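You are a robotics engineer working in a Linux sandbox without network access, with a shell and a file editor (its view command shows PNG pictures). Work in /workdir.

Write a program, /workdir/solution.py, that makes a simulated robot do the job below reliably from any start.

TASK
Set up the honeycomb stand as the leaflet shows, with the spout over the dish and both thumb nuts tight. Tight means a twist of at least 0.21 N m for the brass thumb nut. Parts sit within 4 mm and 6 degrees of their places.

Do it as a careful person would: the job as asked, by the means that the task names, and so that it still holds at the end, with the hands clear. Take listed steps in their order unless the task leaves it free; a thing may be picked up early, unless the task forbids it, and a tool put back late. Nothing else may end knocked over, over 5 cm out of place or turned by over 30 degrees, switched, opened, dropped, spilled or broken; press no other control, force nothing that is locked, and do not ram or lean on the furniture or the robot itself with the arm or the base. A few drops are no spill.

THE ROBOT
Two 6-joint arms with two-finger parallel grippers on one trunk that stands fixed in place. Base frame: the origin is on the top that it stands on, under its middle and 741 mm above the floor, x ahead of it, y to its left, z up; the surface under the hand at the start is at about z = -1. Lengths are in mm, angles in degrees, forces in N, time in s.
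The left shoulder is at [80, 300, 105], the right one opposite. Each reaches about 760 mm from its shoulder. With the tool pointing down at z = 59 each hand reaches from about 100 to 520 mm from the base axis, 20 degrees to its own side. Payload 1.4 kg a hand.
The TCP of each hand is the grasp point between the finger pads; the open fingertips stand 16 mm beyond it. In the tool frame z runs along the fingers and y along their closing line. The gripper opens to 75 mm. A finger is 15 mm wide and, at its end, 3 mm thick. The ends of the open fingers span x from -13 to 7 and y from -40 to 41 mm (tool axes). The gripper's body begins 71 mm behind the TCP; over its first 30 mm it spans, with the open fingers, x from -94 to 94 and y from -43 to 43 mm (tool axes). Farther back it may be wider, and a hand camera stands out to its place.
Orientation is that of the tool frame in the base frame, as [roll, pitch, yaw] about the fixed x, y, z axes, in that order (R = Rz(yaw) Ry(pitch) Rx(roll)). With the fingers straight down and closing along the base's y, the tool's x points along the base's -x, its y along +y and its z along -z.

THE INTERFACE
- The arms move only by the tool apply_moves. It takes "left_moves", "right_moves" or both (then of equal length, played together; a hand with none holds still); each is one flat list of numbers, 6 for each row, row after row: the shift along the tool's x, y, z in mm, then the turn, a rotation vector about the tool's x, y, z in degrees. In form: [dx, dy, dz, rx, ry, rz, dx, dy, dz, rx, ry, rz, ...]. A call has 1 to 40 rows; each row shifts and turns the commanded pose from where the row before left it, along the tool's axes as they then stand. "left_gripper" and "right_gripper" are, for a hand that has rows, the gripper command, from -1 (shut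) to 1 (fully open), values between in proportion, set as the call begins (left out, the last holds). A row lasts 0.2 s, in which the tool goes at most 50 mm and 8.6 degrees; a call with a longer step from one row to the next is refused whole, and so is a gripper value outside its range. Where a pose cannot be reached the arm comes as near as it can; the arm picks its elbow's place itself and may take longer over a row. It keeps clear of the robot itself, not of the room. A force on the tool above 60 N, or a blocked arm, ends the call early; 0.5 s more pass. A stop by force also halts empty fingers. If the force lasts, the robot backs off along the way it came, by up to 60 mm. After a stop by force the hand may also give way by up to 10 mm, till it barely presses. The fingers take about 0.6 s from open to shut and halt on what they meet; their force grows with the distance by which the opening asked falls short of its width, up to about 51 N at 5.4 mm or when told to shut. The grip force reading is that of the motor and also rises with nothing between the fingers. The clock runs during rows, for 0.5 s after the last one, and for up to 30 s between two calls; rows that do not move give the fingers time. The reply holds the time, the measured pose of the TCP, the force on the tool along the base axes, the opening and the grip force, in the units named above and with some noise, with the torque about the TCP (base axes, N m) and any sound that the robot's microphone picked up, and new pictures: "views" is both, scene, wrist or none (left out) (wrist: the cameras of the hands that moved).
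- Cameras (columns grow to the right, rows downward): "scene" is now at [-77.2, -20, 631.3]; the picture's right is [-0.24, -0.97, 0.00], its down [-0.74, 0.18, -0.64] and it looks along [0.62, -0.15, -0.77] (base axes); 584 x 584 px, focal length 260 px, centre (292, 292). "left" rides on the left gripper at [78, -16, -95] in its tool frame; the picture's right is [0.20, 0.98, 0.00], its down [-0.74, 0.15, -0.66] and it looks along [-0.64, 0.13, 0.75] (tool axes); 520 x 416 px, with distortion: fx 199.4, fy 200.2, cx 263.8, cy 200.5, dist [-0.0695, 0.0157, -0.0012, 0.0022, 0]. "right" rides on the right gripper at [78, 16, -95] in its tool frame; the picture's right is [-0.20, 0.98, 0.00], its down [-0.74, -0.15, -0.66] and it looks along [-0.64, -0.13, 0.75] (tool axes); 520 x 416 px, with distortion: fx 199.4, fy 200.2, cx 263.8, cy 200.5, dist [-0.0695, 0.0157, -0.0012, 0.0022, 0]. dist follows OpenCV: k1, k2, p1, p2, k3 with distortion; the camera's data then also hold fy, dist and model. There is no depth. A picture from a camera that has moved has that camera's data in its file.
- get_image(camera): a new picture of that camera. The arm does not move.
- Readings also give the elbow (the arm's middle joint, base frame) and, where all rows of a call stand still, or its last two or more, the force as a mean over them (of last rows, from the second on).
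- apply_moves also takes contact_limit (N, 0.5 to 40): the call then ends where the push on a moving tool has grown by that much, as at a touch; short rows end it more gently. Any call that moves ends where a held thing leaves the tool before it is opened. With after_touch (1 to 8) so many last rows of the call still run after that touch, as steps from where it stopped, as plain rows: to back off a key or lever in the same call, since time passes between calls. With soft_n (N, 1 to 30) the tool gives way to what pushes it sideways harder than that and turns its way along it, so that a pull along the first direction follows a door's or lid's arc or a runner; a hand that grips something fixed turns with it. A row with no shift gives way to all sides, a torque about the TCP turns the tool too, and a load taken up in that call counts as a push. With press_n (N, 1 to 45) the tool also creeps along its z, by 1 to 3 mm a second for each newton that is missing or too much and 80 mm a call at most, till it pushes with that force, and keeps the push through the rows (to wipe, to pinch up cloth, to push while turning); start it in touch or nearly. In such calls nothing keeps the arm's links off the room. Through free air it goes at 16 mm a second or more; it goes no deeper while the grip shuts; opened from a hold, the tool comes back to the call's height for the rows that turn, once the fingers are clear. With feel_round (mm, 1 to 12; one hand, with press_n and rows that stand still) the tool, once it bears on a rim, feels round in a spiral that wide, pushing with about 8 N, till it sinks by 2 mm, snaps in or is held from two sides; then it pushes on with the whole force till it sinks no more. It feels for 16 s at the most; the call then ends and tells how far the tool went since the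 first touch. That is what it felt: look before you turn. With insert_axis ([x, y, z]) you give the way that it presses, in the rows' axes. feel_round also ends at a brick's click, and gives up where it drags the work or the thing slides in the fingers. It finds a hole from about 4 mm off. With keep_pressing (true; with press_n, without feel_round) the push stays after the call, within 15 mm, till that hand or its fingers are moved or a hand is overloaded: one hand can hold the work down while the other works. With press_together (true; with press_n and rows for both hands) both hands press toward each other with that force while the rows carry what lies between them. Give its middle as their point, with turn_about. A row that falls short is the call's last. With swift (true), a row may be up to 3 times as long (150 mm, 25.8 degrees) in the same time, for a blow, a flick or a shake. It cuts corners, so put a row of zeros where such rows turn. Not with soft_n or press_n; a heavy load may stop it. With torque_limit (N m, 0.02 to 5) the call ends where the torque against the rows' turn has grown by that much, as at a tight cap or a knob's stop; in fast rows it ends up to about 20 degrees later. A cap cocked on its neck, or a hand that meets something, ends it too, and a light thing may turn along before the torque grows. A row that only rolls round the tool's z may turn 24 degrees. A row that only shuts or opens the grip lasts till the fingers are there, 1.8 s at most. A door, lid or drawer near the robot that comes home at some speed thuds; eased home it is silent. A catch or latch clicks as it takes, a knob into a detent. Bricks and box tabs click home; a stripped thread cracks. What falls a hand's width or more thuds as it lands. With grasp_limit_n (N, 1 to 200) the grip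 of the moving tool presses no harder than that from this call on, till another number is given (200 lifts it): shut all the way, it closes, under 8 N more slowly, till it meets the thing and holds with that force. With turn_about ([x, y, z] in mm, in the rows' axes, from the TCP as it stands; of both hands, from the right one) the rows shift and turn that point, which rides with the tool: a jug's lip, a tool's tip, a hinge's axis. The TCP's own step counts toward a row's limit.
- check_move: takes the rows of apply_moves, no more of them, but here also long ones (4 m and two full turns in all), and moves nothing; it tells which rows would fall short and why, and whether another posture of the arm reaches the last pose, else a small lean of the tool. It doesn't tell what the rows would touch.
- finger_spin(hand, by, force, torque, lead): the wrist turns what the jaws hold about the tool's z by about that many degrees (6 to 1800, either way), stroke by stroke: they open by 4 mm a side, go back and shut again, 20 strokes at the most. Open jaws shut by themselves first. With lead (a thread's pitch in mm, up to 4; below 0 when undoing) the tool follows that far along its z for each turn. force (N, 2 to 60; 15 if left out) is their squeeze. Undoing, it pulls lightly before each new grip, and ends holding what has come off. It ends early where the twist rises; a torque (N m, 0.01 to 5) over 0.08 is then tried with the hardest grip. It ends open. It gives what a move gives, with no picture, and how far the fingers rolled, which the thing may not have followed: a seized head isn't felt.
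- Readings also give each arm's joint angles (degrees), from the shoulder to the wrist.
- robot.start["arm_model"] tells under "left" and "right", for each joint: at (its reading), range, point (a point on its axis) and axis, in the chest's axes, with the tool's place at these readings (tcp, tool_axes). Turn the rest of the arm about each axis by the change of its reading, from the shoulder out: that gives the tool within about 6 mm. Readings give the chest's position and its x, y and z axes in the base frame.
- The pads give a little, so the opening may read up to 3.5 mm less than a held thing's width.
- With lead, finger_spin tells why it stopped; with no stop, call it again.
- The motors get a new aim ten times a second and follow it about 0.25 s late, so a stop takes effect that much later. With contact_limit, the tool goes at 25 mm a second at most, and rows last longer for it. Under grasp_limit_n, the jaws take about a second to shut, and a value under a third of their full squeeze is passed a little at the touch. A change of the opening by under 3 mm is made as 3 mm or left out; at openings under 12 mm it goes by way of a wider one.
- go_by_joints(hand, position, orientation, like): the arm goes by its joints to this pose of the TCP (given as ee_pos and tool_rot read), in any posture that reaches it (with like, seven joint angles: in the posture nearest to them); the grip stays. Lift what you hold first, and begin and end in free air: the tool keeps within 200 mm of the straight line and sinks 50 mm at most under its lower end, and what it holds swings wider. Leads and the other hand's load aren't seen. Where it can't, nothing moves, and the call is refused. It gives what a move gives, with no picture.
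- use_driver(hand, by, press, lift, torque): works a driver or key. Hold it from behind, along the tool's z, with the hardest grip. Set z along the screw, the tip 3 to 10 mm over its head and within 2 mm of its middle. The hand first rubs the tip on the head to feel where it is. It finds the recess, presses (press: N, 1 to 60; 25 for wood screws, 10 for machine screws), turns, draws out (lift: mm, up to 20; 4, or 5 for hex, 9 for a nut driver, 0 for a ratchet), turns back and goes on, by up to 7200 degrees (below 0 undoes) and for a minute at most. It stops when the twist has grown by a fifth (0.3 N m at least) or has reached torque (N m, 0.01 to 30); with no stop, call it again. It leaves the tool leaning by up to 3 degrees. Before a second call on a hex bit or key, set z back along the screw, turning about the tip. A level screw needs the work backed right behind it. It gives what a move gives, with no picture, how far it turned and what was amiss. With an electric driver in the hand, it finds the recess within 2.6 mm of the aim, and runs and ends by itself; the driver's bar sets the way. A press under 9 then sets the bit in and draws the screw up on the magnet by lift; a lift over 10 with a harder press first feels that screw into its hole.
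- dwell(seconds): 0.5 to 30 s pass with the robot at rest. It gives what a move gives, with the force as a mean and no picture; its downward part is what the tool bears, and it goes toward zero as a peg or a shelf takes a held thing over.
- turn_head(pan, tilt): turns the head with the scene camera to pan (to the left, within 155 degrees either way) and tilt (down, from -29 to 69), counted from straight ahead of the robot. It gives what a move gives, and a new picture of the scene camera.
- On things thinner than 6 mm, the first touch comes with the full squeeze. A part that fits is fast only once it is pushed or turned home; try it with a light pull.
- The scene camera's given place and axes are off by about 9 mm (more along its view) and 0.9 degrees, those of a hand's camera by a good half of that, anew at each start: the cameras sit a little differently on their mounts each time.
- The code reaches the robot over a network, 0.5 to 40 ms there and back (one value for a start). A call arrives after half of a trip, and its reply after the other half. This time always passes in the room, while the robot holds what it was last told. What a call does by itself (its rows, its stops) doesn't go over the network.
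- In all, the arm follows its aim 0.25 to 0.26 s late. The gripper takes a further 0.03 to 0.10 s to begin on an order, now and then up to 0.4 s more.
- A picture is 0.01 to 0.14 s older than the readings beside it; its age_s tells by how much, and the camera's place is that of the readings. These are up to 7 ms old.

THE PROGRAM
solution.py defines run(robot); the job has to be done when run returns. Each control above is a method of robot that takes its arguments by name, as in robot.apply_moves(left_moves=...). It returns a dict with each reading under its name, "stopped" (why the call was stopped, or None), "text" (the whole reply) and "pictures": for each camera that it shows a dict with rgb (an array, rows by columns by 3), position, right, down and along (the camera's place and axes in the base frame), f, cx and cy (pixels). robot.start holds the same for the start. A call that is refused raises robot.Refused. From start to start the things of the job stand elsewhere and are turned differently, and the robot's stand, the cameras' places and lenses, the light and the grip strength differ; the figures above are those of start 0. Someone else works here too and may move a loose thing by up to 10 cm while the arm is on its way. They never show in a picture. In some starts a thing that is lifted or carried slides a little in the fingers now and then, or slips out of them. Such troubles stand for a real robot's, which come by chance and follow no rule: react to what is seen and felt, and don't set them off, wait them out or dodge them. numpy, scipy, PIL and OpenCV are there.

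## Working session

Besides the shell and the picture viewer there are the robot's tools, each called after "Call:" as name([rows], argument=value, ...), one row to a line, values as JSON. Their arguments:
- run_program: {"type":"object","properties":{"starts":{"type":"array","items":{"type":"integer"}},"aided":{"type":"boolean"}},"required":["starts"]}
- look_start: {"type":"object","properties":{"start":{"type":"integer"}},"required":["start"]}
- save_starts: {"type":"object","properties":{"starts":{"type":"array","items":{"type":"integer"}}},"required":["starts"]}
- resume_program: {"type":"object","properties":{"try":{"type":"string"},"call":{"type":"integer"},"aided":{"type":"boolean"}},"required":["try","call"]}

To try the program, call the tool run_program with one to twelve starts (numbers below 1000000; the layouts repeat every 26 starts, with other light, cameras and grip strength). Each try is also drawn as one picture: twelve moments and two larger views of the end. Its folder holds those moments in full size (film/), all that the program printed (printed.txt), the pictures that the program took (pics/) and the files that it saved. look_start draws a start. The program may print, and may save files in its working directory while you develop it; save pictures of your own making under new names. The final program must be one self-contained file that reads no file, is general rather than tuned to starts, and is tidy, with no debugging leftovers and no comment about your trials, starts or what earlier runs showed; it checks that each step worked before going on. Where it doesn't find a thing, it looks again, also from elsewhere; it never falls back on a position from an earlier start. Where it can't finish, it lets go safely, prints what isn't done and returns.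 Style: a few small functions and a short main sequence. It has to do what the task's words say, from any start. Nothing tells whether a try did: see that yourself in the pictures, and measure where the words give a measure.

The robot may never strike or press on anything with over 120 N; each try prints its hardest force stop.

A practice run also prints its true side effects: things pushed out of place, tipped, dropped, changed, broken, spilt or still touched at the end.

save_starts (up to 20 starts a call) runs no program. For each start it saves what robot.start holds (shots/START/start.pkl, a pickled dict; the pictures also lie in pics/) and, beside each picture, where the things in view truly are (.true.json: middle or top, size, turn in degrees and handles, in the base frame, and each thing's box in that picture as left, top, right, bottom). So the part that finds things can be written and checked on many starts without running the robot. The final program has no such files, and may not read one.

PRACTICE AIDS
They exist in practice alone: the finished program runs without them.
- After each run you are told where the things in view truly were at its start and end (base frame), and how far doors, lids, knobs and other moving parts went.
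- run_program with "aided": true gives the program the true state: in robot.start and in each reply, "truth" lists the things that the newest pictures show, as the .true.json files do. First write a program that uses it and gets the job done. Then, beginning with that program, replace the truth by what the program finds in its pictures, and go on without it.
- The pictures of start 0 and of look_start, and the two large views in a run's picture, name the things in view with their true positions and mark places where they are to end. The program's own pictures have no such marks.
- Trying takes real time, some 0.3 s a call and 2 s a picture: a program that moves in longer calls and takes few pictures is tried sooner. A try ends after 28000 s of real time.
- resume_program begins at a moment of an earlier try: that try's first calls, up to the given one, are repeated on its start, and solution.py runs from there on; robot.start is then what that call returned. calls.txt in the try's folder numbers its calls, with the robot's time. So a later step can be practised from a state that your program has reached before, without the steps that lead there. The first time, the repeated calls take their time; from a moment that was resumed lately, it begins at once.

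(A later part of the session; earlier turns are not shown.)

```bash
cd /workdir && cat src/70_assembly.py
```

```text
# ---------------------------------------------------------------- assembling

HOVER, SEAT, SOCKETS = 12, pose((-4, 0, 202)), pose([(110, 29, 9), (-110, 29, 9)], [180 * Z, 0 * Z])
CATCH, THREAD = 30, 2160  # a nut's turn till it has caught, and till it is down on the bar; the pitch is 1 mm
TWIST = 0.4  # N m, enough above the 0.21 asked to make up for the noise of the reading


class Place:
    """Where a part belongs on another, how far it slides down to get there, and the spots that have to mate."""

    def __init__(self, shape, on, T, depth, marks, drops=(0,)):
        self.shape, self.on, self.T, self.depth, self.marks, self.drops = shape, on, T, depth, apply(T, marks), drops
        self.thing, self.ways = None, shape.ways
        if shape is BAR:
            self.ways = np.vstack([self.ways, self.ways @ pose(2 * shape.centre, 180 * X)])

    def middle(self):
        return apply(self.on.pose() @ self.T, self.shape.centre)

    def goals(self):
        """For each way the part can go in: its station, its final pose, and how far it has to slide by itself."""
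        return {Station("goal", self.on.pose() @ self.T @ shifted(Z, drop) @ way, self.depth + HOVER - drop, drop / 3,
                        -CATCH * (self.shape is NUT)): (self.T @ way, drop) for way in self.ways for drop in self.drops}


def around(r, z, *spots):
    return [(x + r * c, y + r * s, z) for x, y in spots or [(0, 0)] for c, s in circle(1)]


def leaflet(room):
    """The places of the parts, in the leaflet's order."""
    base, drops = room.all(BASE)[0], (0, 10, 20, 35, 50)
    return [Place(DISH, base, pose((0, -42, 27.5)), 7, around(32, 8)),
            *[Place(POST, base, T, 19, around(26, 22)) for T in SOCKETS],
            Place(GUTTER, base, pose((0, 8, 75)), 138, around(8, 128, (104, 21), (-104, 21)), drops),
            Place(FRAME, base, pose((0, 29, 97)), 116, around(8, 106, (104, 0), (-104, 0)), drops),
            Place(BAR, base, pose((0, 29, 199)), 19, around(5, 18, (114, 0), (-114, 0)), (0, 5, 12)),
            *[Place(NUT, post, SEAT @ shifted(Z, THREAD / 360), 1, around(5, 1) + around(16, 24)) for post in room.all(POST)]]


class Fitting:
    """A held part over its place, watched by both hands."""

    def __init__(self, room, place):
        goals = place.goals()
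        self.home, self.drop = goals[bring(room, place.thing, list(goals))]
        self.room, self.place, self.thing, self.arm, self.aside = room, place, place.thing, place.thing.on, (0, 0)

    def tool(self, height, turn=0):
        return self.place.on.pose() @ pose((*self.aside, height)) @ self.home @ turned(Z, turn) @ inv(self.thing.local())

    def miss(self):
        """How far the mating spots of the part are from where they end."""
        spots = self.place.marks - self.place.depth * Z
        return apply(inv(self.place.on.pose()) @ self.thing.pose() @ inv(self.home), spots) - spots

    def height(self):
        return self.miss()[:, 2].mean()

    def measure(self, anew):
        """Finds how the part lies in the fingers and where the stand is; anew, the other hand picks new viewpoints."""
        room, arm, place = self.room, self.arm, self.place
        views = room.look(arm) if anew else room.look(*room.arms)
        avoid = sweep(arm, [self.tool(height, turn) for height in np.arange(0, place.depth, 35)
                            for turn in {0, -CATCH * (place.shape is NUT)}])
        whole, marks = apply(self.thing.pose(), place.shape.points), apply(place.on.pose(), place.marks)
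        for points in (whole, marks, marks) * anew:
            views += watch(arm.other, points, views, avoid)
        base, *parts = room.stand()
        room.confirm(views, lying(base, 3, 1), *parts)
        room.confirm(views, self.thing, base, *parts)

    def settle(self, height):
        """Brings the part to rest over its place, and tells whether it got there. If not, it may have slid far in the fingers."""
        for _ in range(6):
            self.arm.anchor()
            self.arm.glide(self.tool(height), 3)
            astray = norm((self.miss() - (*self.aside, height)) * (1, 1, 0.25)).max()
            if astray < 0.9:
                break
        self.thing.error.spread[:] = IN_HAND if astray < 3.5 else SLID
        return astray < 3.5

    def wiggle(self):
        """Presses on the part, harder each time, and turns it to and fro. Tells whether it sank."""
        height, angle = self.height(), 250 / norm(np.ptp(self.place.marks, axis=0))
        for effort in (0.6, 1):
            turns = effort * angle * np.array([0, 0.6, 0, -0.6, 0, 1, 0, -1, 0])
            self.arm.play(self.arm.solve(self.tool(height - 5 * effort, turns)), push=3 * effort)
            if self.height() < height - 2.5:
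                return True
        return False

    def slide_in(self, attempt):
        """Lowers the part till it is held up. Tells whether it is then seen to be far enough in."""
        depth, aim, wiggles = self.place.depth, np.inf, 2
        if not self.settle(depth + 4):
            return False
        while aim > self.drop - 4:
            aim = max(self.height() - 11, self.drop - 4)
            self.arm.glide(self.tool(aim), 3.5)
            if self.height() < max(aim, self.drop) + 4:
                self.arm.anchor(0.4)
            elif wiggles and self.wiggle():
                wiggles -= 1
            else:
                break
        enough = min(self.drop + min(depth / 2, 12 + 8 * attempt), depth - 2.5)
        if self.height() < enough:
            self.measure(False)
        return self.height() < enough + 1

    def catch_thread(self):
        """Presses the nut on the stud and turns it. Tells whether it then withstands a light pull."""
        arm = self.arm
        if not self.settle(3.5):
            return False
        for turn in (0, -CATCH):
            arm.glide(self.tool(-1, turn), 2, push=2.5)
        low = self.height()
        arm.glide(self.tool(10, -CATCH), 2)
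        return self.height() < max(low + 4, 7)

    def insert(self, attempt):
        """Tells whether the part went in, and else draws it out. One that is stuck after a mishap stays, or the stand would come along."""
        arm, depth, screwed = self.arm, self.place.depth, self.place.shape is NUT
        try:
            if self.catch_thread() if screwed else self.slide_in(attempt):
                return True
            arm.glide(self.tool(depth + HOVER), 5)
            return False
        except Trouble:
            with contextlib.suppress(Trouble):
                arm.glide(self.tool(depth + HOVER), 5)
            if arm.opening < EMPTY or self.height() > (7 if screwed else depth - 2):
                raise
            return True

    def join(self):
        """Tries to get the part in, each time a little farther from where the hole is seen, and lets go of it."""
        arm, place, pinch = self.arm, self.place, inv(self.thing.local())[:3, 3]
        travel(arm, arm.solve(self.tool(place.depth + HOVER)))
        for attempt in range(9):
            self.measure(attempt % 3 == 0)
            if norm(apply(self.thing.local(), pinch)) > 15:
                raise Trouble("it slid in the fingers")
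            self.aside = apply(turned(Z, 137.5 * attempt), X * attempt ** 0.5)[:2]
            if self.insert(attempt):
                release(arm)
                self.thing.put(self.home, place.on, (0.3, 0.25) if place.shape in (POST, NUT) else (1, 0.6))
                return back_off(arm)
        raise Trouble("it does not go in")


def nut_grip(nut, lean, turns):
    """Tool poses that pinch a nut with the very fingertips, clear of the bar."""
    slant = pose(4 * np.sin(np.radians(lean)) * X, (180 - lean) * Y)
    return pose(nut.middle() + 3 * Z) @ turned(Z, turns) @ slant @ pose((-1.5, 0, -11.5))


def longest_stroke(room, nut):
    """The arm, its lean, and the first and last bearing of the longest turn that it can give the nut."""
    turns, strokes = np.arange(720, 0, -2.5), []
    for arm, lean in itertools.product(room.arms, range(-60, 76, 5)):
        q = arm.solve(shifted(Z, -3) @ nut_grip(nut, lean, turns))
        centres, radii = arm.spheres(q, 46)
        spare = arm_gaps(centres, radii, room.placed(nut), [arm.other.body(arm.other.berth)])
        free = (arm.leeway(q) > 2.5) & (spare > 0.06 * norm(centres - nut.middle())[:, :-1]).all(1)
        stretch = turns[max(np.split(np.arange(len(turns)), np.flatnonzero(~free)), key=len)[1:]]
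        if len(stretch) > 6:
            half = min(np.ptp(stretch), 125) / 2
            strokes.append((half - abs(lean) / 100, arm, lean, stretch.mean() + half, stretch.mean() - half))
    if not strokes:
        raise Trouble("no hand can turn it")
    return best_of(strokes)


def tighten(room, nut):
    """Screws the nut down stroke by stroke, till it stops a fresh grip at once with the full twist."""
    arm, lean, first, last = longest_stroke(room, nut)

    def arc(a, b, step, lift=0):
        return arm.solve(shifted(Z, lift) @ nut_grip(nut, lean, np.linspace(a, b, int(abs(b - a) / step) + 2)))

    park(arm.other)
    bearing, stiff = first, False
    travel(arm, arm.solve(nut_grip(nut, lean, (first + last) / 2) @ shifted(Z, -20)), 46)
    views = room.look(arm)
    arm.play(arc((first + last) / 2, first, 5, 6))
    room.confirm(views + room.look(arm), nut, *[thing for thing in room.stand() if thing is not nut])
    for _ in range(int(1.3 * THREAD / (first - last)) + 4):
        arm.trim = -arm.slack.value
        arm.play(arc(bearing, first, 7.8, 3))
        arm.anchor()
        arm.play(arc(first, first, 1))
        left = 360 * (nut.local() - SEAT)[2, 3]
        gentle = stiff or left < first - last + 400
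        grip(arm, 28, 200 if gentle else 20)
        begun, was_stiff, stiff = arm.pose(), stiff, False
        try:
            arm.play(arc(first, last, 3 if gentle else 7.8), torque_limit=TWIST)
        except Trouble as stop:
            if "torque" not in str(stop):
                raise
            stiff = True
        turn = twist(arm.pose() @ inv(begun))[5]
        arm.send([arm.aim], 46)
        bearing = first + turn
        nut.put(shifted(Z, max(turn, -left) / 360) @ nut.local(), nut.on)
        if stiff and was_stiff and turn > -45:
            nut.put(SEAT, nut.on)
            return back_off(arm)
    raise Trouble("it does not get tight")


def inspect(room, place):
    """Checks that a part sits in its place, from more sides if in doubt. The gutter may droop till the frame is on it."""
    thing, views = place.thing, room.look(*room.arms)
    home, spread = thing.local(), thing.error.spread
    for arm in (None, *room.arms):
        if arm:
            views += watch(arm, apply(thing.pose(), thing.shape.points), views[2:])
        quality = room.refit(views, thing.doubt(2, 2, 4, 2, 2, 2), *[t for t in room.stand() if t is not thing])
        seen, shift = thing.pose(), thing.middle() - apply(place.on.pose() @ home, thing.shape.centre)
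        tilt = norm(thing.error.value[3:5 + bool(thing.shape.period)])
        thing.put(home, place.on, spread)
        if quality > 0.65 and norm(shift) < 4.5 and tilt < (8 if thing.shape is GUTTER else 5):
            return
    if thing.shape is not NUT:
        thing.put(seen)
    thing.missing = quality <= 0.55
    raise Trouble("it does not sit right")


def find_groove(room, post):
    """Looks at a post's top from close by, to tell which side its groove is on. Gives how clearly a stud shows, and the pose."""
    views = []
    for arm in sorted(2 * room.arms, key=lambda a: abs(norm(a.seat[:3, 3] - post.middle()) - 380)):
        if len(views) < 2 + fallen(post):
            park(arm.other)
            views += watch(arm, apply(post.pose(), POST_TOP.edges[:, :3]), views)
    room.confirm(views, lying(post, 3, 3))
    ways = post.pose() @ turned(Z, (0, 180))
    post.put(max(ways, key=lambda T: fit(views, [Thing(POST_TOP, T)], room.things, rounds=[0])[0]))
    stud = Thing(STUD, post.pose())
    strengths = edge_terms(views, [stud], room.things, [stud.error], 0)[2][:, 0]
    return strengths.sum() / (len(strengths) + 5), post.pose()


def fallen(thing):
    return thing.pose()[2, 2] < 0.7


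def find_top(room, post):
    """Of a fallen post, either end may be the top."""
    first = find_groove(room, post)
    if fallen(post):
        post.put(post.pose() @ pose(192 * Z, 180 * X))
        post.put(*best_of([first, find_groove(room, post)]))


def make_way(room, thing):
    """If the posts will bar the way to a part once they stand, moves it to where both hands can get at it."""
    later, base = copy.copy(room), room.all(BASE)[0]
    later.things = [t for t in room.things if t.shape is not POST] + [Thing(POST, base.pose() @ T) for T in SOCKETS]
    cost, start = Plan(later, thing, [], []).exact, Station("start", thing.pose(), LIFT)
    if cost(start).min() > Plan(room, thing, [], []).exact(start).min() + 8:
        later.things += room.all(POST)
        spots = [Station("table", T, LIFT) for T in free_spots(later, thing)]
        for spot in spots:
            spot.cost = np.minimum(cost(spot).min(1), 20).sum()
        put_down(thing, bring(room, thing, spots).T)


def install(room, place):
    """Gets a part to sit in its place."""
    if not place.thing or place.thing.on is not place.on:
        free = [thing for thing in room.all(place.shape) if thing not in room.stand()]
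        place.thing = min(free, key=lambda thing: (not thing.on, norm(thing.middle() - place.middle())))
        if place.shape is POST and not place.thing.on:
            find_top(room, place.thing)
        Fitting(room, place).join()
    if place.shape is NUT:
        tighten(room, place.thing)
    inspect(room, place)


def run(robot):
    room, left = Room(robot), None
    try:
        room.explore()
        for thing in room.all(GUTTER, FRAME, BAR, NUT):
            persist(room, make_way, thing)
        left = leaflet(room)
        while left:
            persist(room, install, left[0])
            left.pop(0)
    except Trouble as trouble:
        print(f"Not done ({trouble}):", ", ".join(place.shape.name for place in left) if left else "all of it")
    withdraw(room)
```

```bash
cd /workdir && cat src/10_geometry.py src/20_parts.py
```

```text
"""Sets up the honeycomb stand: dish, posts, gutter, comb frame, top bar and thumb nuts.

The robot calibrates its arms and cameras on what it sees, finds the parts by their edges, plans
grasps and paths on box models, and steers each part home with both hand cameras.
Lengths are in mm, angles in degrees. Poses are 4 x 4 matrices in a frame with the table at z = 0.
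"""
import contextlib
import copy
import functools
import itertools

import cv2
import numpy as np
from scipy import fft
from scipy.ndimage import gaussian_filter
from scipy.spatial.distance import cdist
from scipy.spatial.transform import Rotation

cv2.setNumThreads(1)
RNG = np.random.default_rng(0)
X, Y, Z = np.eye(3)


class Trouble(Exception):
    """A step did not work."""


class NoWay(Trouble):
    """No move was found, and none was made."""


def best_of(rated):
    """Of tuples that begin with a score, the rest of the one with the highest."""
    return max(rated, key=lambda entry: entry[0])[1:]


# ---------------------------------------------------------------- poses

def pose(shift=(0, 0, 0), turn=(0, 0, 0)):
    """Poses from shifts and rotation vectors; both may be stacked."""
    shift, turn = np.broadcast_arrays(np.asarray(shift, float), np.radians(turn))
    T = np.zeros(shift.shape[:-1] + (4, 4))
    T[..., :3, :3] = Rotation.from_rotvec(turn.reshape(-1, 3).copy()).as_matrix().reshape(T.shape[:-2] + (3, 3))
    T[..., :3, 3], T[..., 3, 3] = shift, 1
    return T


def euler(shift, roll_pitch_yaw):
    return pose(shift, Rotation.from_euler("xyz", roll_pitch_yaw, True).as_rotvec(degrees=True))


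def shifted(axis, by):
    return pose(np.multiply.outer(by, axis))


def turned(axis, by):
    return pose(turn=np.multiply.outer(by, axis))


def inv(T):
    out = np.zeros_like(T)
    out[..., :3, :3] = np.swapaxes(T[..., :3, :3], -1, -2)
    out[..., :3, 3:], out[..., 3, 3] = -out[..., :3, :3] @ T[..., :3, 3:], 1
    return out


def apply(T, points):
    return np.asarray(points) @ np.swapaxes(T[..., :3, :3], -1, -2) + (T[..., None, :3, 3] if T.ndim > 2 else T[:3, 3])


def twist(T):
    """Shift and rotation vector of one pose."""
    return np.r_[T[:3, 3], Rotation.from_matrix(T[:3, :3]).as_rotvec(degrees=True)]


def screws(T):
    """Columns: how the room's origin moves and turns (radians) per mm and per degree along the axes of T."""
    spin = np.radians(T[:3, :3])
    return np.block([[T[:3, :3], np.cross(T[:3, 3], spin.T).T], [0 * spin, spin]])


def norm(v):
    return np.sqrt(np.einsum("...i,...i", v, v))


def unit(v):
    return v / (norm(v)[..., None] + 1e-12)


def box_gaps(points, solids, halves):
    """Distance from each point to the nearest solid."""
    return norm(np.maximum(np.abs(apply(inv(solids), points)) - halves[:, None], 0)).min(0)


def line(A, B, mm, degrees=4):
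    """Poses from just after A to B in even steps."""
    d = twist(inv(A) @ B)
    n = int(max(norm(d[:3]) / mm, norm(d[3:]) / degrees)) + 1
    share = np.arange(1, n + 1)[:, None] / n
    return A @ pose(share * d[:3], share * d[3:])


# ---------------------------------------------------------------- kinematics

SIDE = {"left": 1, "right": -1}
LINKS = np.array([(60, 0, 64), (20, 0, 41), (0, 0, 264), (245, 0, 60), (74, 0, 0), (0, 0, 0)], float)
AXES = [2, 1, 1, 1, 2, 0]
RANGE = np.array([(-145, 145), (-70, 115), (-70, 85), (-88, 88), (-80, 80), (-118, 118)], float)
FLANGE = pose((166.25, 0, -44), (0, 90, 0))
MASSES = np.array([0.1, 1.24, 0.85, 0.46, 0.35, 0.5])
MASS_CENTRES = np.array([(0, 0, 20), (0, 0, 132), (120, 0, 55), (50, 0, 20), (30, 0, 0), (85, 0, -10)], float)
GIVE = np.array([0, 0.06, 0.07, 0.25, 0.9, 0.8])  # degrees per N m that the motors don't see


def frames(hand, q):
    """Frames of the six links and the tool for (stacked) joint angles."""
    q = np.radians(q)
    T, out = shifted(Y, 300 * SIDE[hand]), []
    for k, (link, axis) in enumerate(zip(LINKS, AXES)):
        S = np.tile(np.eye(4), q.shape[:-1] + (1, 1))
        a, b = (axis + 1) % 3, (axis + 2) % 3
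        S[..., a, a] = S[..., b, b] = np.cos(q[..., k])
        S[..., b, a], S[..., a, b], S[..., :3, 3] = np.sin(q[..., k]), -np.sin(q[..., k]), link
        T = T @ S
        out.append(T)
    return np.stack(out + [T @ FLANGE], -3)


def angles(hand, T):
    """Joint angles for (stacked) tool poses; out of reach, the elbow leaves its range."""
    W = T @ inv(FLANGE)
    x, y, z = np.moveaxis(W[..., :3, 3] - (60, 300 * SIDE[hand], 105), -1, 0)
    swing = np.arctan2(y, x)
    c, s = np.cos(swing)[..., None], np.sin(swing)[..., None]
    ahead, across = c * W[..., 0, :3] + s * W[..., 1, :3], c * W[..., 1, :3] - s * W[..., 0, :3]
    pitch = np.arctan2(-W[..., 2, 0], ahead[..., 0])
    r, z = np.hypot(x, y) - 20 - 74 * np.cos(pitch), z + 74 * np.sin(pitch)
    upper, fore, far = 264, np.hypot(245, 60), np.hypot(r, z)
    shoulder = np.arctan2(r, z) - np.arccos(np.clip((upper ** 2 + far ** 2 - fore ** 2) / (2 * upper * far), -1, 1))
    slope = np.arctan2(upper * np.cos(shoulder) - z, r - upper * np.sin(shoulder)) + np.arctan2(60, 245)
    return np.degrees(np.stack([swing, shoulder, slope - shoulder, pitch - slope,
                                np.arcsin(np.clip(across[..., 0], -1, 1)),
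                                np.arctan2(-across[..., 2], across[..., 1])], -1))


def joint_screws(F):
    return np.transpose([screws(F[k])[:, 3 + axis] for k, axis in enumerate(AXES)])


def leeway(q):
    """Degrees to the nearest joint limit, or less where the arm is nearly straight or the wrist near the first joint's axis."""
    upper, fore, hand = np.moveaxis(np.radians(np.cumsum(q[..., 1:4], -1)), -1, 0)
    out = 20 + 264 * np.sin(upper) + 245 * np.cos(fore) + 60 * np.sin(fore) + 74 * np.cos(hand)
    return np.min([np.minimum(q - RANGE[:, 0], RANGE[:, 1] - q).min(-1), (out - 60) / 6, (q[..., 2] + 76) ** 2 / 130], 0)


def sag(q):
    """How far each joint gives under the arm's weight."""
    F = frames("left", q)[..., :6, :3, :]
    centres = np.einsum("...kij,kj->...ki", F[..., :3], MASS_CENTRES) + F[..., 3]
    beyond = np.triu(np.ones((6, 6))) * MASSES
    lever = beyond @ centres - beyond.sum(1)[:, None] * F[..., 3]
    axes = np.einsum("...kij,kj->...ki", F[..., :3], np.eye(3)[AXES])
    return GIVE * 9.81e-3 * (lever[..., 0] * axes[..., 1] - lever[..., 1] * axes[..., 0])


def beads(*chains):
    """Overlapping spheres (x, y, z, radius) along chains of such spheres."""
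    out = []
    for chain in chains:
        chain = np.array(chain, float)
        out.append(chain[:1])
        for a, b in zip(chain, chain[1:]):
            out.append(np.linspace(a, b, int(norm((b - a)[:3]) / max(0.65 * (a[3] + b[3]), 10)) + 2)[1:])
    return np.vstack(out)


FINGER = beads([(4, 2, 13, 3), (-5, 12, -57, 13), (-82, 13, -59, 13), (-38, 9, -32, 9), (-1, 2, 11, 3)],
               [(-18, 9, -28, 9)])
PALM = beads(*[[(-1, y, -75, 12), (-83, y, -75, 12)] for y in (-28, 0, 28)],
             [(-44, 0, -105, 31), (-44, 0, -185, 34)], [(-82, 0, -97, 14)])
CAMERA = beads([(-8, -5, -122, 7), (66, -15, -114, 7)], [(89, -18, -109, 19)])
LIMBS = {0: beads([(15, 0, 41, 56)]), 1: beads([(0, 0, 60, 48), (0, 0, 264, 50)]),
         2: beads([(245, 0, 60, 48), (25, 0, 40, 62)]), 3: beads([(40, 0, 40, 34), (74, 0, 65, 44)])}
FEET = pose([(60, 300, 40), (60, -300, 40), (0, 0, 30)]), np.array([(16, 85, 0), (16, 85, 0), (22, 22, 4)])


def hand_spheres(hand, opening):
    """Centres and radii of the hand in its tool frame, for (stacked) openings."""
    spheres = np.vstack([FINGER, FINGER * (1, -1, 1, 1), PALM, CAMERA * (1, SIDE[hand], 1, 1)])
    share = np.repeat((0.5, -0.5, 0), (len(FINGER), len(FINGER), len(PALM) + len(CAMERA)))
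    return spheres[:, :3] + np.multiply.outer(opening, np.outer(share, Y)), spheres[:, 3]


def guard(hand, q, opening):
    """How far the hand is from where the robot stops it, short of the feet of the arms and the pole, and of its own upper arm."""
    F, (centres, radii) = frames(hand, q), hand_spheres(hand, opening)
    centres = apply(F[..., 6, :, :], centres)
    gap = box_gaps(centres.reshape(-1, 3), *FEET).reshape(centres.shape[:-1]) - 30
    for k in (0, 1):
        for sphere in LIMBS[k]:
            gap = np.minimum(gap, norm(centres - apply(F[..., k, :, :], [sphere[:3]])) - sphere[3])
    return (gap - np.minimum(radii, 13)).min(-1)


# ---------------------------------------------------------------- the parts

def box(x0, x1, y0, y1, z0, z1, T=np.eye(4)):
    """A solid as its pose and its half sizes."""
    return T @ pose(((x0 + x1) / 2, (y0 + y1) / 2, (z0 + z1) / 2)), np.abs([x1 - x0, y1 - y0, z1 - z0]) / 2


def drum(r, z0, z1, y=0):
    return [box(-0.92 * r, 0.92 * r, -0.38 * r, 0.38 * r, z0, z1, pose(y * Y, a * Z)) for a in (0, 45, 90, 135)]


def edges(*corners, bulge=(0, 0)):
    """Samples (point, step, bulge) along a polyline. A bulge makes it the outline of a round body."""
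    out = []
    for a, b in zip(np.array(corners, float), np.array(corners[1:], float)):
        n = int(norm(b - a) / 2.5) + 1
        share = (np.arange(n)[:, None] + 0.5) / n
        out.append(np.c_[a + share * (b - a), np.tile((b - a) / n, (n, 1)), np.interp(share, (0, 1), bulge)])
    return out


def loop(outline, z):
    return edges(*[(x, y, z) for x, y in outline + outline[:1]])


def prism(outline, z0, z1):
    return loop(outline, z0) + loop(outline, z1) + [edges((x, y, z0), (x, y, z1))[0] for x, y in outline]


def rectangle(a, b, x=0, y=0):
    return [(x - a, y - b), (x + a, y - b), (x + a, y + b), (x - a, y + b)]


def circle(r, x=0, y=0):
    return [(x + r * np.cos(a), y + r * np.sin(a)) for a in np.linspace(0, 2 * np.pi, int(r) + 9)[1:]]


def flanks(x, z0, z1, r0, r1):
    return edges((x, 0, z0), (x, 0, z1), bulge=(r0, r1)) + edges((x, 0, z1), (x, 0, z0), bulge=(r1, r0))


class Shape:
    """Solids, visible edges, tint (warm, light, dark), the turn about z that leaves it the same,
    its other resting turns, where it can be pinched (centre, closing line, width), and its weight."""

    def __init__(self, name, solids, lines, tint, period=360, tumbles=(), pinches=(), weight=0):
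        self.name, self.tint, self.period, self.pinches, self.weight = name, np.float32(tint), period, pinches, weight
        self.solids, self.halves = map(np.array, zip(*solids))
        self.edges = np.vstack(lines)
        self.corners = apply(self.solids, self.halves[:, None] * list(itertools.product((-1, 1), repeat=3)))
        self.centre = (self.corners.min((0, 1)) + self.corners.max((0, 1))) / 2
        self.radius = norm(self.corners - self.centre).max()
        points = np.vstack([apply(T, list(itertools.product(*[np.linspace(-h, h, int(h / 11) + 2) for h in half])))
                            for T, half in solids])
        self.points = points[np.unique(points // 12, axis=0, return_index=True)[1]]
        turns = pose(turn=[(0, 0, 0), *tumbles]) @ pose(-self.centre)
        self.rests, self.ways = [self.grounded(T) for T in turns], turned(Z, np.arange(0, 360, period or 15))

    def grounded(self, T):
        return shifted(Z, -apply(T, self.corners)[..., 2].min()) @ T

    def settled(self, T):
        """The pose in which it comes to rest when it is let go over the table, tipped about its x axis at most."""
        rest = max(self.rests, key=lambda R: R[2, :3] @ T[2, :3])
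        return pose(apply(T, self.centre) * (1, 1, 0), np.degrees(np.arctan2(T[1, 0], T[0, 0])) * Z) @ rest


BOTH, NOWHERE = (1, -1), shifted(Z, -1000)
WARM, LIGHT, DARK = np.eye(3)
BASE = Shape("base", [box(-150, 150, -79, 79, 0, 28)] + drum(31, 28, 34, -42),
             prism(rectangle(150, 79), 0, 28) + loop(circle(31, y=-42), 34) + loop(circle(27, y=-42), 34)
             + loop(rectangle(11.4, 23.4, 110, 29), 28) + loop(rectangle(11.4, 23.4, -110, 29), 28), WARM)
DISH = Shape("dish", drum(29, 24, 34) + drum(26, 0, 24),
             loop(circle(30), 34) + loop(circle(27), 34) + loop(circle(26), 0) + flanks(0, 0, 34, 26, 30),
             LIGHT - WARM, 0, [180 * X],
             [((28 * x, 28 * y, 28), (x, y, 0), 3) for x, y in circle(1)] + [((0, 0, 28), (x, y, 0), 59) for x, y in circle(1)], 0.6)
POST = Shape("post", [box(-11, 3, -23, 23, 0, 190), box(-11, 11, -23, 23, 0, 66), box(-6.1, -1.9, -2.1, 2.1, 190, 209)]
             + [box(-11, 11, 13 * s, 23 * s, 0, 190) for s in BOTH],
             [edges((x, y, 2), (x, y, 190))[0] for x, y in rectangle(11, 23)] + loop(rectangle(11, 23), 2)
             + loop([(11, 15), (11, 23), (-11, 23), (-11, -23), (11, -23), (11, -15), (3, -15), (3, 15)], 190)
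             + edges((11, 13, 186), (11, 13, 66), (11, -13, 66), (11, -13, 186)) + flanks(-4, 191, 209, 3, 3),
             WARM, 360, [90 * Y, -90 * Y, 90 * X, -90 * X],
             [((0, 0, z), Y, 46) for z in (15, 60, 90, 120, 150, 178)] + [((0, 0, 52), X, 22)]
             + [((0, 13 * s, z), X, 22) for z in (90, 130, 175) for s in BOTH], 1.3)
POST_TOP, STUD = copy.copy(POST), copy.copy(POST)
STUD.edges = POST.edges[POST.edges[:, 2] > 190.5]
POST_TOP.edges = POST.edges[(POST.edges[:, 2] > 189) & (np.abs(POST.edges[:, 1]) < 16)]
TRAY = [(10, -43), (94, 0), (94, 43), (-94, 43), (-94, 0), (-10, -43)]
GUTTER = Shape("gutter", [box(-94, 94, 41, 43, 0, 22), box(-94, 94, 0, 43, 0, 9)]
               + [solid for s in BOTH for solid in (
                   box(92 * s, 94 * s, 0, 43, 0, 22), box(92 * s, 106 * s, 9, 33, 0, 22),
                   box(-47, 47, 0, 2, 0, 22, pose((52 * s, -21.5, 0), 27.1 * s * Z)),
                   box(-47, 47, 0, 40, 0, 3, pose((52 * s, -21.5, 0), 27.1 * s * Z)))],
               edges(*[(x, y, 22) for x, y in TRAY]) + loop(TRAY, 2) + [edges((x, y, 2), (x, y, 22))[0] for x, y in TRAY]
               + edges(*[(x, y, 22) for x, y in ((9, -41.2), (92, 1.2), (92, 41), (-92, 41), (-92, 1.2), (-9, -41.2))])
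               + prism(rectangle(6, 12, 100, 21), 0, 22) + prism(rectangle(6, 12, -100, 21), 0, 22),
               0.3 * LIGHT - WARM, 360, [180 * X, -90 * X],
               [((x, 42, 19.5), Y, 2) for x in (-70, -35, 0, 35, 70)]
               + [((x * s, 0.512 * x - 47, 12.5 + 0.04 * x), (43 * s, -84, 0), 2) for x in (22, 45, 68) for s in BOTH], 1.8)
FRAME = Shape("comb frame", [box(-106, 106, -12, 12, 0, 100)],
              prism(rectangle(106, 12), 0, 100) + edges((-98, 12, 10), (-98, 12, 90), (98, 12, 90), (98, 12, 10))
              + edges((-98, -12, 10), (-98, -12, 90), (98, -12, 90), (98, -12, 10)), WARM, 180, [0 * X, 90 * X],
              [((x, 0, 94), Y, 24) for x in range(-80, 81, 20)], 4.7)
BAR = Shape("top bar", [box(-127, 127, -18, 18, 0, 12)],
            prism(rectangle(127, 18), 0, 12) + [e for s in BOTH for z in (0, 12) for e in loop(circle(3.8, 114 * s), z)],
            WARM, 180, [90 * X],
            [((x, 0, 8), Y, 36) for x in range(-90, 91, 30)] + [((x, 6 * s, 6), Z, 12) for x in (-60, 0, 60) for s in BOTH], 0.7)
NUT = Shape("thumb nut", drum(14, 5, 16) + drum(8, 0, 5),
            [e for r, z in ((14, 16), (2.6, 16), (14, 5), (8, 0), (2.6, 0)) for e in loop(circle(r), z)]
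            + flanks(0, 5, 16, 14, 14) + flanks(0, 0, 5, 8, 8),
            WARM, 0, [90 * X, 180 * X], [((0, 0, 10.5), X, 28), ((0, 0, 8), Z, 16)], 0.6)
CRADLE = Shape("comb holder", [box(-115, 115, -40, 40, 0, 22)], prism(rectangle(115, 40), 0, 22), DARK, 180)
BLOCK = Shape("post holder", [box(-75, 75, -40, 40, 0, 28)], prism(rectangle(75, 40), 0, 28), DARK, 180, [90 * X, 90 * Y])
LEAFLET = Shape("leaflet", [box(-210, 210, -4, 0, 0, 303, pose((0, y, 1), lean * X)) for y, lean in ((127, 29.2), (-169, -29.2))],
                edges((-211, 127, 1), (211, 127, 1), (211, -21, 266), (-211, -21, 266), (-211, 127, 1)), LIGHT, 180)
UNSEEN = Shape("what the leaflet hides", [box(-330, 330, -500, -40, 0, 270)], loop(rectangle(330, 230, y=-270), 0), DARK)
PLATE = Shape("arm plate", [box(-40, 40, -104, 104, 0, 12)], prism(rectangle(40, 104), 0, 12), DARK)
CLARITY = {POST: 0.48, FRAME: 0.48, BAR: 0.46, GUTTER: 0.36, BASE: 0.33, DISH: 0.32, NUT: 0.3}  # the share of its edges that shows


class Unknown:
    """Six numbers that pictures can correct, and how far off they may be."""

    def __init__(self, *spread):
        self.value, self.mean, self.spread = np.zeros(6), np.zeros(6), np.repeat(spread, 6 // len(spread)).astype(float)

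    def pose(self):
        return pose(self.value[:3], self.value[3:])


class Thing:
    """A part that lies in the room, or rides on an arm's tool or on another part."""

    def __init__(self, shape, T=NOWHERE):
        self.shape, self.weight, self.missing = shape, shape.weight, False
        self.put(T)

    def put(self, T, on=None, spread=(1, 1)):
        self.on, self.error = on, Unknown(*spread)
        self.pivot = pose(0 * Z if isinstance(on, Arm) else T[:3, 3] if on else apply(T, self.shape.centre))
        self.offset = inv(self.pivot) @ T

    def doubt(self, *spread):
        self.put(self.local(), self.on, spread)
        return self

    def local(self):
        return self.pivot @ self.error.pose() @ self.offset

    def pose(self):
        return self.on.pose() @ self.local() if self.on else self.local()

    def middle(self):
        return apply(self.pose(), self.shape.centre)

    def chain(self, view):
        """Its pose when the view was taken, and how each unknown moves it."""
        under, moves = self.on.chain(view) if self.on else (np.eye(4), {})
        return under @ self.local(), {**moves, self.error: screws(under @ self.pivot @ self.error.pose())}
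```

```bash
cd /workdir && cat src/30_arms.py src/45_room.py
```

```text
# ---------------------------------------------------------------- the arms

MOUNT = {"left": euler((76.7, -15.6, -95), (-41.05, 0, 78.3)), "right": euler((76.7, 15.6, -95), (-41.05, 0, 101.7))}
MIRROR = {"left": 1, "right": np.array([-1, 1, 1, 1, -1, -1])}
PARKED, FAR_BACK = np.array([(65, 12, -42, 80, 0, 0), (130, 45, -64, 60, 0, 0)], float)
LEVERS = np.array([8, 8, 7, 4.5, 3.5, 2.5])  # about how many mm the hand moves per degree of each joint
STIFFNESS = np.radians([80, 80, 80, 10, 10, 10]) * 1000  # N mm per degree
GRAIN = np.repeat((0.1, 0.01), 3)  # the robot rounds its rows to this
EMPTY = 0.8  # a narrower grip holds nothing
PLAY, SLACK = np.array([0.11, 0, 0, 0, 0, 0]), np.array([0.1, 0.06, 0.06, 0.1, 0.12, 0.15])


class Stance:
    """An arm's readings while it rests, and how far off they are in postures like this one."""

    def __init__(self, arm, q):
        self.arm, self.q, self.slack = arm, q, arm.slack

    def joints(self):
        q = self.q + self.arm.offsets.value + self.slack.value
        return q + sag(q)


class Arm:
    """One arm with its calibration. Joint angles are true ones, unless they are called read or aimed."""

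    def __init__(self, room, hand):
        self.room, self.hand, self.seat = room, hand, pose((60, 300 * SIDE[hand], 0))
        self.foot, self.offsets = Unknown(10, 1.2), Unknown(0.1, 0.7, 0.7, 2.5, 2.5, 2.5)
        self.mount, self.slack = Unknown(3, 3, 5, 0.4, 0.4, 0.4), Unknown(*SLACK)
        self.aim = self.goal = self.reading(room.robot.start)
        self.command = frames(hand, self.aim)[6]
        self.stance, self.trim, self.mishaps = Stance(self, self.aim), np.zeros(6), []
        self.note(room.robot.start)

    @property
    def other(self):
        return next(arm for arm in self.room.arms if arm is not self)

    @property
    def berth(self):
        return self.room.parking * MIRROR[self.hand]

    @property
    def load(self):
        return next((thing for thing in self.room.things if thing.on is self), None)

    def reading(self, reply):
        return angles(self.hand, euler(reply[self.hand + "_ee_pos"], reply[self.hand + "_tool_rot"]))

    def note(self, reply):
        self.read, self.opening = self.reading(reply), reply[self.hand + "_gripper_width"]
        self.stance = Stance(self, np.clip(self.stance.q, self.read - PLAY, self.read + PLAY))

    def stand(self):
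        return self.seat @ self.foot.pose() @ inv(self.seat)

    def frames(self, q):
        return self.stand() @ frames(self.hand, q)

    def solve(self, T):
        return angles(self.hand, inv(self.stand()) @ T)

    def leeway(self, q, opening=None):
        """Postures in which something went wrong count as close to a limit. Given an opening, the robot's guard is one too."""
        read = q - self.offsets.value
        limits = [leeway(read)] + [1.2 + norm((q - bad) * LEVERS) / 25 for bad in self.mishaps]
        return np.min(limits if opening is None else limits + [1 + guard(self.hand, read, opening) / 3], 0)

    def worry(self, q):
        """What speaks against a posture: the limits and the mishaps that are near it."""
        return 3 * np.exp(-np.abs(self.leeway(q)) / 5) + sum(3 * np.exp(-norm((q - bad) * LEVERS) / 80) for bad in self.mishaps)

    def pose(self):
        return self.frames(self.stance.joints())[6]

    def chain(self, view):
        """The tool's pose when the view was taken, and how each unknown moves it."""
        stance = view.stances[self]
        F = self.frames(stance.joints())
        moves = joint_screws(F)
        return F[6], {self.foot: screws(self.seat @ self.foot.pose()), self.offsets: moves, stance.slack: moves}

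    def spheres(self, q, opening, load=None):
        """Centres and radii: the load, the hand, then the links from the wrist back to the shoulder."""
        F = self.frames(q)
        bodies = [(6, apply(load.local(), load.shape.points), np.full(len(load.shape.points), 2))] if load else []
        bodies += [(6, *hand_spheres(self.hand, opening))] + [(k, LIMBS[k][:, :3], LIMBS[k][:, 3]) for k in (3, 2, 1, 0)]
        return (np.concatenate([apply(F[..., k, :, :], centres) for k, centres, _ in bodies], -2),
                np.concatenate([radii for _, _, radii in bodies]))

    def body(self, q=None, opening=None, load=None):
        """The spheres that the other arm must keep out of."""
        centres, radii = self.spheres(self.stance.joints() if q is None else q, opening or self.opening, load)
        return np.c_[centres, radii + 8]

    def strain(self, q):
        """How far the springy joints must be aimed beyond q for each newton that the load weighs."""
        F, load = self.frames(q), self.load
        return np.degrees(np.r_[Z, np.cross(apply(F[6] @ load.local(), load.shape.centre), Z)] @ joint_screws(F)) / STIFFNESS

    def weigh(self):
        """Judges the load's weight from how far the joints give."""
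        usual, strain = self.load.shape.weight, self.strain(self.goal)
        extra = strain @ (self.aim - self.read - usual * strain) / (strain @ strain + 3 / usual ** 2)
        self.load.weight = usual + np.clip(extra, -0.4 * usual, 0.4 * usual)

    def send(self, aims, opening=None, **options):
        """Aims at one set of joint angles per row."""
        self.room.busy = self
        if opening is not None:
            options[self.hand + "_gripper"] = float(np.clip(opening / 37.5 - 1, -1, 1))
        aims = np.vstack([self.aim, np.clip(aims, *(RANGE + (0.7, -0.7)).T)])
        sizes = [norm(step.reshape(2, 3)) / (47, 8.1) for step in steps(self.hand, aims)]
        aims = np.vstack([np.linspace(a, b, int(size.max()) + 2)[1:] for a, b, size in zip(aims, aims[1:], sizes)])
        for part in np.array_split(aims, (len(aims) + 39) // 40):
            rows, command = [], self.command
            for T in frames(self.hand, part)[:, 6]:
                rows += ((twist(inv(command) @ T) / GRAIN).round() * GRAIN).tolist()
                command = command @ pose(rows[-6:-3], rows[-3:])
            reply = self.room.call("apply_moves", **{self.hand + "_moves": rows}, **options)
            self.aim, self.command = part[-1], command
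            if reply["stopped"] or "out of reach" in reply["text"]:
                self.halt(reply)
                raise Trouble(reply["stopped"] or "out of reach")

    def halt(self, reply):
        """Aims the arm at where it stands, as its aim is not known after a call that ended early."""
        self.aim, self.command = self.read, frames(self.hand, self.read)[6]
        self.goal, self.trim = self.stance.joints(), np.zeros(6)
        with contextlib.suppress(Trouble):
            self.room.call("go_by_joints", hand=self.hand, position=reply[self.hand + "_ee_pos"],
                           orientation=reply[self.hand + "_tool_rot"], like=reply[self.hand + "_joint angles"])

    def play(self, path, opening=None, push=0, **options):
        """Moves through joint angles, bearing the load's weight less a push."""
        path, load = np.array(path), self.load
        aims = path - sag(path) - self.offsets.value + self.trim
        if load:
            aims += [(load.weight - push) * self.strain(q) for q in path]
        self.goal = path[-1]
        self.send(aims, opening, **options)
        if load and self.opening < EMPTY:
            raise Trouble("it slipped out of the fingers")

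    def anchor(self, share=0.7):
        """From now on, makes up for how far the arm has come to rest from its goal."""
        miss = np.clip(self.trim + share * (self.goal - self.stance.joints()), -2.5, 2.5) - self.trim
        self.trim, self.goal = self.trim + miss, self.goal - miss

    def glide(self, T, mm=8, **options):
        """Moves the tool in a straight line, as far as it gets."""
        path = self.solve(line(self.frames(self.goal)[6], T, mm))
        within = np.minimum.accumulate(self.leeway(path)) > -4
        self.play(path[within] if within.any() else [self.goal], **options)
        if not within.all():
            raise Trouble("out of reach")


def steps(hand, q):
    """The rows that lead through joint angles."""
    T = frames(hand, q)[:, 6]
    return np.array([twist(step) for step in inv(T[:-1]) @ T[1:]])


def ramp(a, b, mm=40):
    """Joint angles that ease from a to b."""
    size = norm(steps("left", np.linspace(a, b, 9)).reshape(-1, 2, 3)).max(0) / (mm, mm / 5.5)
    return a + np.outer(0.5 - 0.5 * np.cos(np.linspace(0, np.pi, int(12.5 * size.max()) + 3)[1:]), b - a)
# ---------------------------------------------------------------- the room

SURVEY = np.array([(0, -10, -15, 80, 0, 0), (-5, 5, -30, 75, -30, -105), (-25, -10, -5, 65, 65, -100),
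                   (-45, -5, -15, 75, -25, -105), (-65, -10, -25, 85, 5, -80), (-70, -20, 0, 80, 25, 105),
                   (-30, -15, -13, 85, -10, 10), (65, -15, -15, 75, 0, 105), (70, 15, -30, 75, -70, -105),
                   (65, -5, -15, 80, -35, -90), (25, -10, -5, 85, -40, -90)], float)
GROUPS = (LEAFLET, BASE, FRAME), (BLOCK, BAR, GUTTER), (DISH, NUT, NUT), (POST, POST)


class Room:
    """The robot and what it knows of its surroundings."""

    def __init__(self, robot):
        self.robot, self.head, self.parking, self.busy = robot, Unknown(7, 0.6), PARKED, None
        self.arms = [Arm(self, hand) for hand in SIDE]
        self.things = [Thing(PLATE, arm.seat) for arm in self.arms]

    def call(self, control, **arguments):
        try:
            reply = getattr(self.robot, control)(**arguments)
        except self.robot.Refused as refusal:
            raise Trouble(str(refusal)) from None
        for arm in self.arms:
            arm.note(reply)
        return reply

    def all(self, *shapes):
        return [thing for thing in self.things if thing.shape in shapes]

    def stand(self):
        """The base and the parts that are on it."""
        return self.all(BASE) + [thing for thing in self.things if isinstance(thing.on, Thing)]

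    def placed(self, without=None):
        """What the arms must keep out of."""
        behind = [(max(t.pose() @ LEAFLET.ways, key=lambda T: norm(apply(T, UNSEEN.centre))), UNSEEN) for t in self.all(LEAFLET)]
        return behind + [(t.pose(), t.shape) for t in self.things if t is not without and t.on not in self.arms]

    def look(self, *arms):
        reply = self.call("apply_moves", views="wrist", **{arm.hand + "_moves": [0] * 6 for arm in arms})
        return [View(reply["pictures"][arm.hand], self.arms, arm) for arm in arms]

    def glance(self, pan, tilt):
        reply = self.call("turn_head", pan=pan, tilt=tilt)
        return [View(reply["pictures"]["scene"], self.arms, mount=self.head)]

    def refit(self, views, thing, *others):
        """Corrects the things' poses and the arms' readings. Gives how well the first thing fits, with what it bears."""
        loose = thing.error.spread >= 2
        thing.error.mean = loose * thing.error.value
        if loose.any() and len(views) > 1:
            hop(views, thing, self.things, slacks(views))
        fits, counts = fit(views, [thing, *others], self.things, slacks(views))
        counts[1:] *= np.array([other.on is thing for other in others], bool)
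        return np.average(fits, weights=counts) if counts.sum() > 15 else 1

    def confirm(self, views, thing, *others):
        """Like refit, but insists that the thing is there."""
        free = [t.error for t in (thing, *others)] + slacks(views)
        before = [u.value for u in free]
        if self.refit(views, thing, *others) < 0.55:
            restore(free, before)
            thing.missing = thing.on not in self.arms
            raise Trouble(f"the {thing.shape.name} is not where it was")

    def rise(self):
        """Lifts both hands straight up from where they start, leaning them no more than needed."""
        for arm in self.arms:
            F = frames(arm.hand, arm.aim)
            leaning = F[6] @ turned(F[1, :3, 1] @ F[6, :3, :3], -np.arange(60))
            q = angles(arm.hand, shifted(Z, np.linspace(0, 330 - F[6, 2, 3], 16))[:, None] @ leaning)
            arm.play(q[np.arange(16), (leeway(q) > 0).argmax(1)])
            arm.play(ramp(arm.goal, SURVEY[-1] * MIRROR[arm.hand]))

    def look_round(self, share=0):
        """Pictures the table from all sides and high above. With a share, the hands stop that much short of each spot."""
        views, spots = self.glance(0, 58), np.vstack([SURVEY[0], SURVEY[1:] - share * np.diff(SURVEY, axis=0)])
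        for arm in self.arms:
            for q in [] if arm.load else spots * MIRROR[arm.hand]:
                arm.slack = Unknown(*SLACK)
                arm.play(ramp(arm.goal, q), 75)
                views += self.look(arm)
            views += self.glance(25 * SIDE[arm.hand], 50)
        return views

    def survey(self, views, groups, unknowns=()):
        """Looks for each group of things in turn, and calibrates the unknowns on all that is found."""
        pairs, free = landmarks(views), [*unknowns, *slacks(views)]
        for tolerance in (20, 12, 8, 5, 3, 2, 1.4, 1, 1, 0.8):
            advance(free, np.linalg.solve(*landmark_terms(pairs, free, tolerance)))
        known = [thing for thing in self.things if thing not in sum(groups, [])]
        for group in groups:
            for thing in group:
                search(thing, views, [t for t in known if not (t.on and thing.shape is BASE)])
                known.append(thing)
                if thing.shape is FRAME and not self.all(CRADLE):
                    known.append(Thing(CRADLE, shifted(Z, -6) @ thing.pose()))
            loose = [lying(t, 5, 3 if t.shape is POST else 1) for t in known if not t.on and t.shape not in (PLATE, LEAFLET)]
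            fits = fit(views, loose, known, free, lambda more: landmark_terms(pairs, more, 0.8), (0.16, 0.16, 0, 0))[0]
        for thing in sum(groups, []):
            quality = dict(zip(loose, fits)).get(thing, 1)
            thing.missing = (askew(views, thing, known, quality) if thing.missing and quality < 0.7 else quality) < 0.5
        self.things = known
        for arm in self.arms:
            arm.goal = arm.stance.joints()

    def explore(self):
        """Calibrates arms and cameras, and finds everything on the table."""
        self.rise()
        groups = [[Thing(shape) for shape in group] for group in GROUPS]
        self.survey(self.look_round(), groups, [u for arm in self.arms for u in (arm.foot, arm.offsets, arm.mount)] + [self.head])

    def find_missing(self):
        """Looks round for what is missing, and again from elsewhere. A doubtful match is left to the closer look before the grasp."""
        views = []
        for share in (0, 0.35, 0.7):
            missing = [thing for thing in self.things if thing.missing]
            if missing:
                views += self.look_round(share)
                self.survey(views, [missing])
        for thing in self.things:
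            thing.missing = False
```

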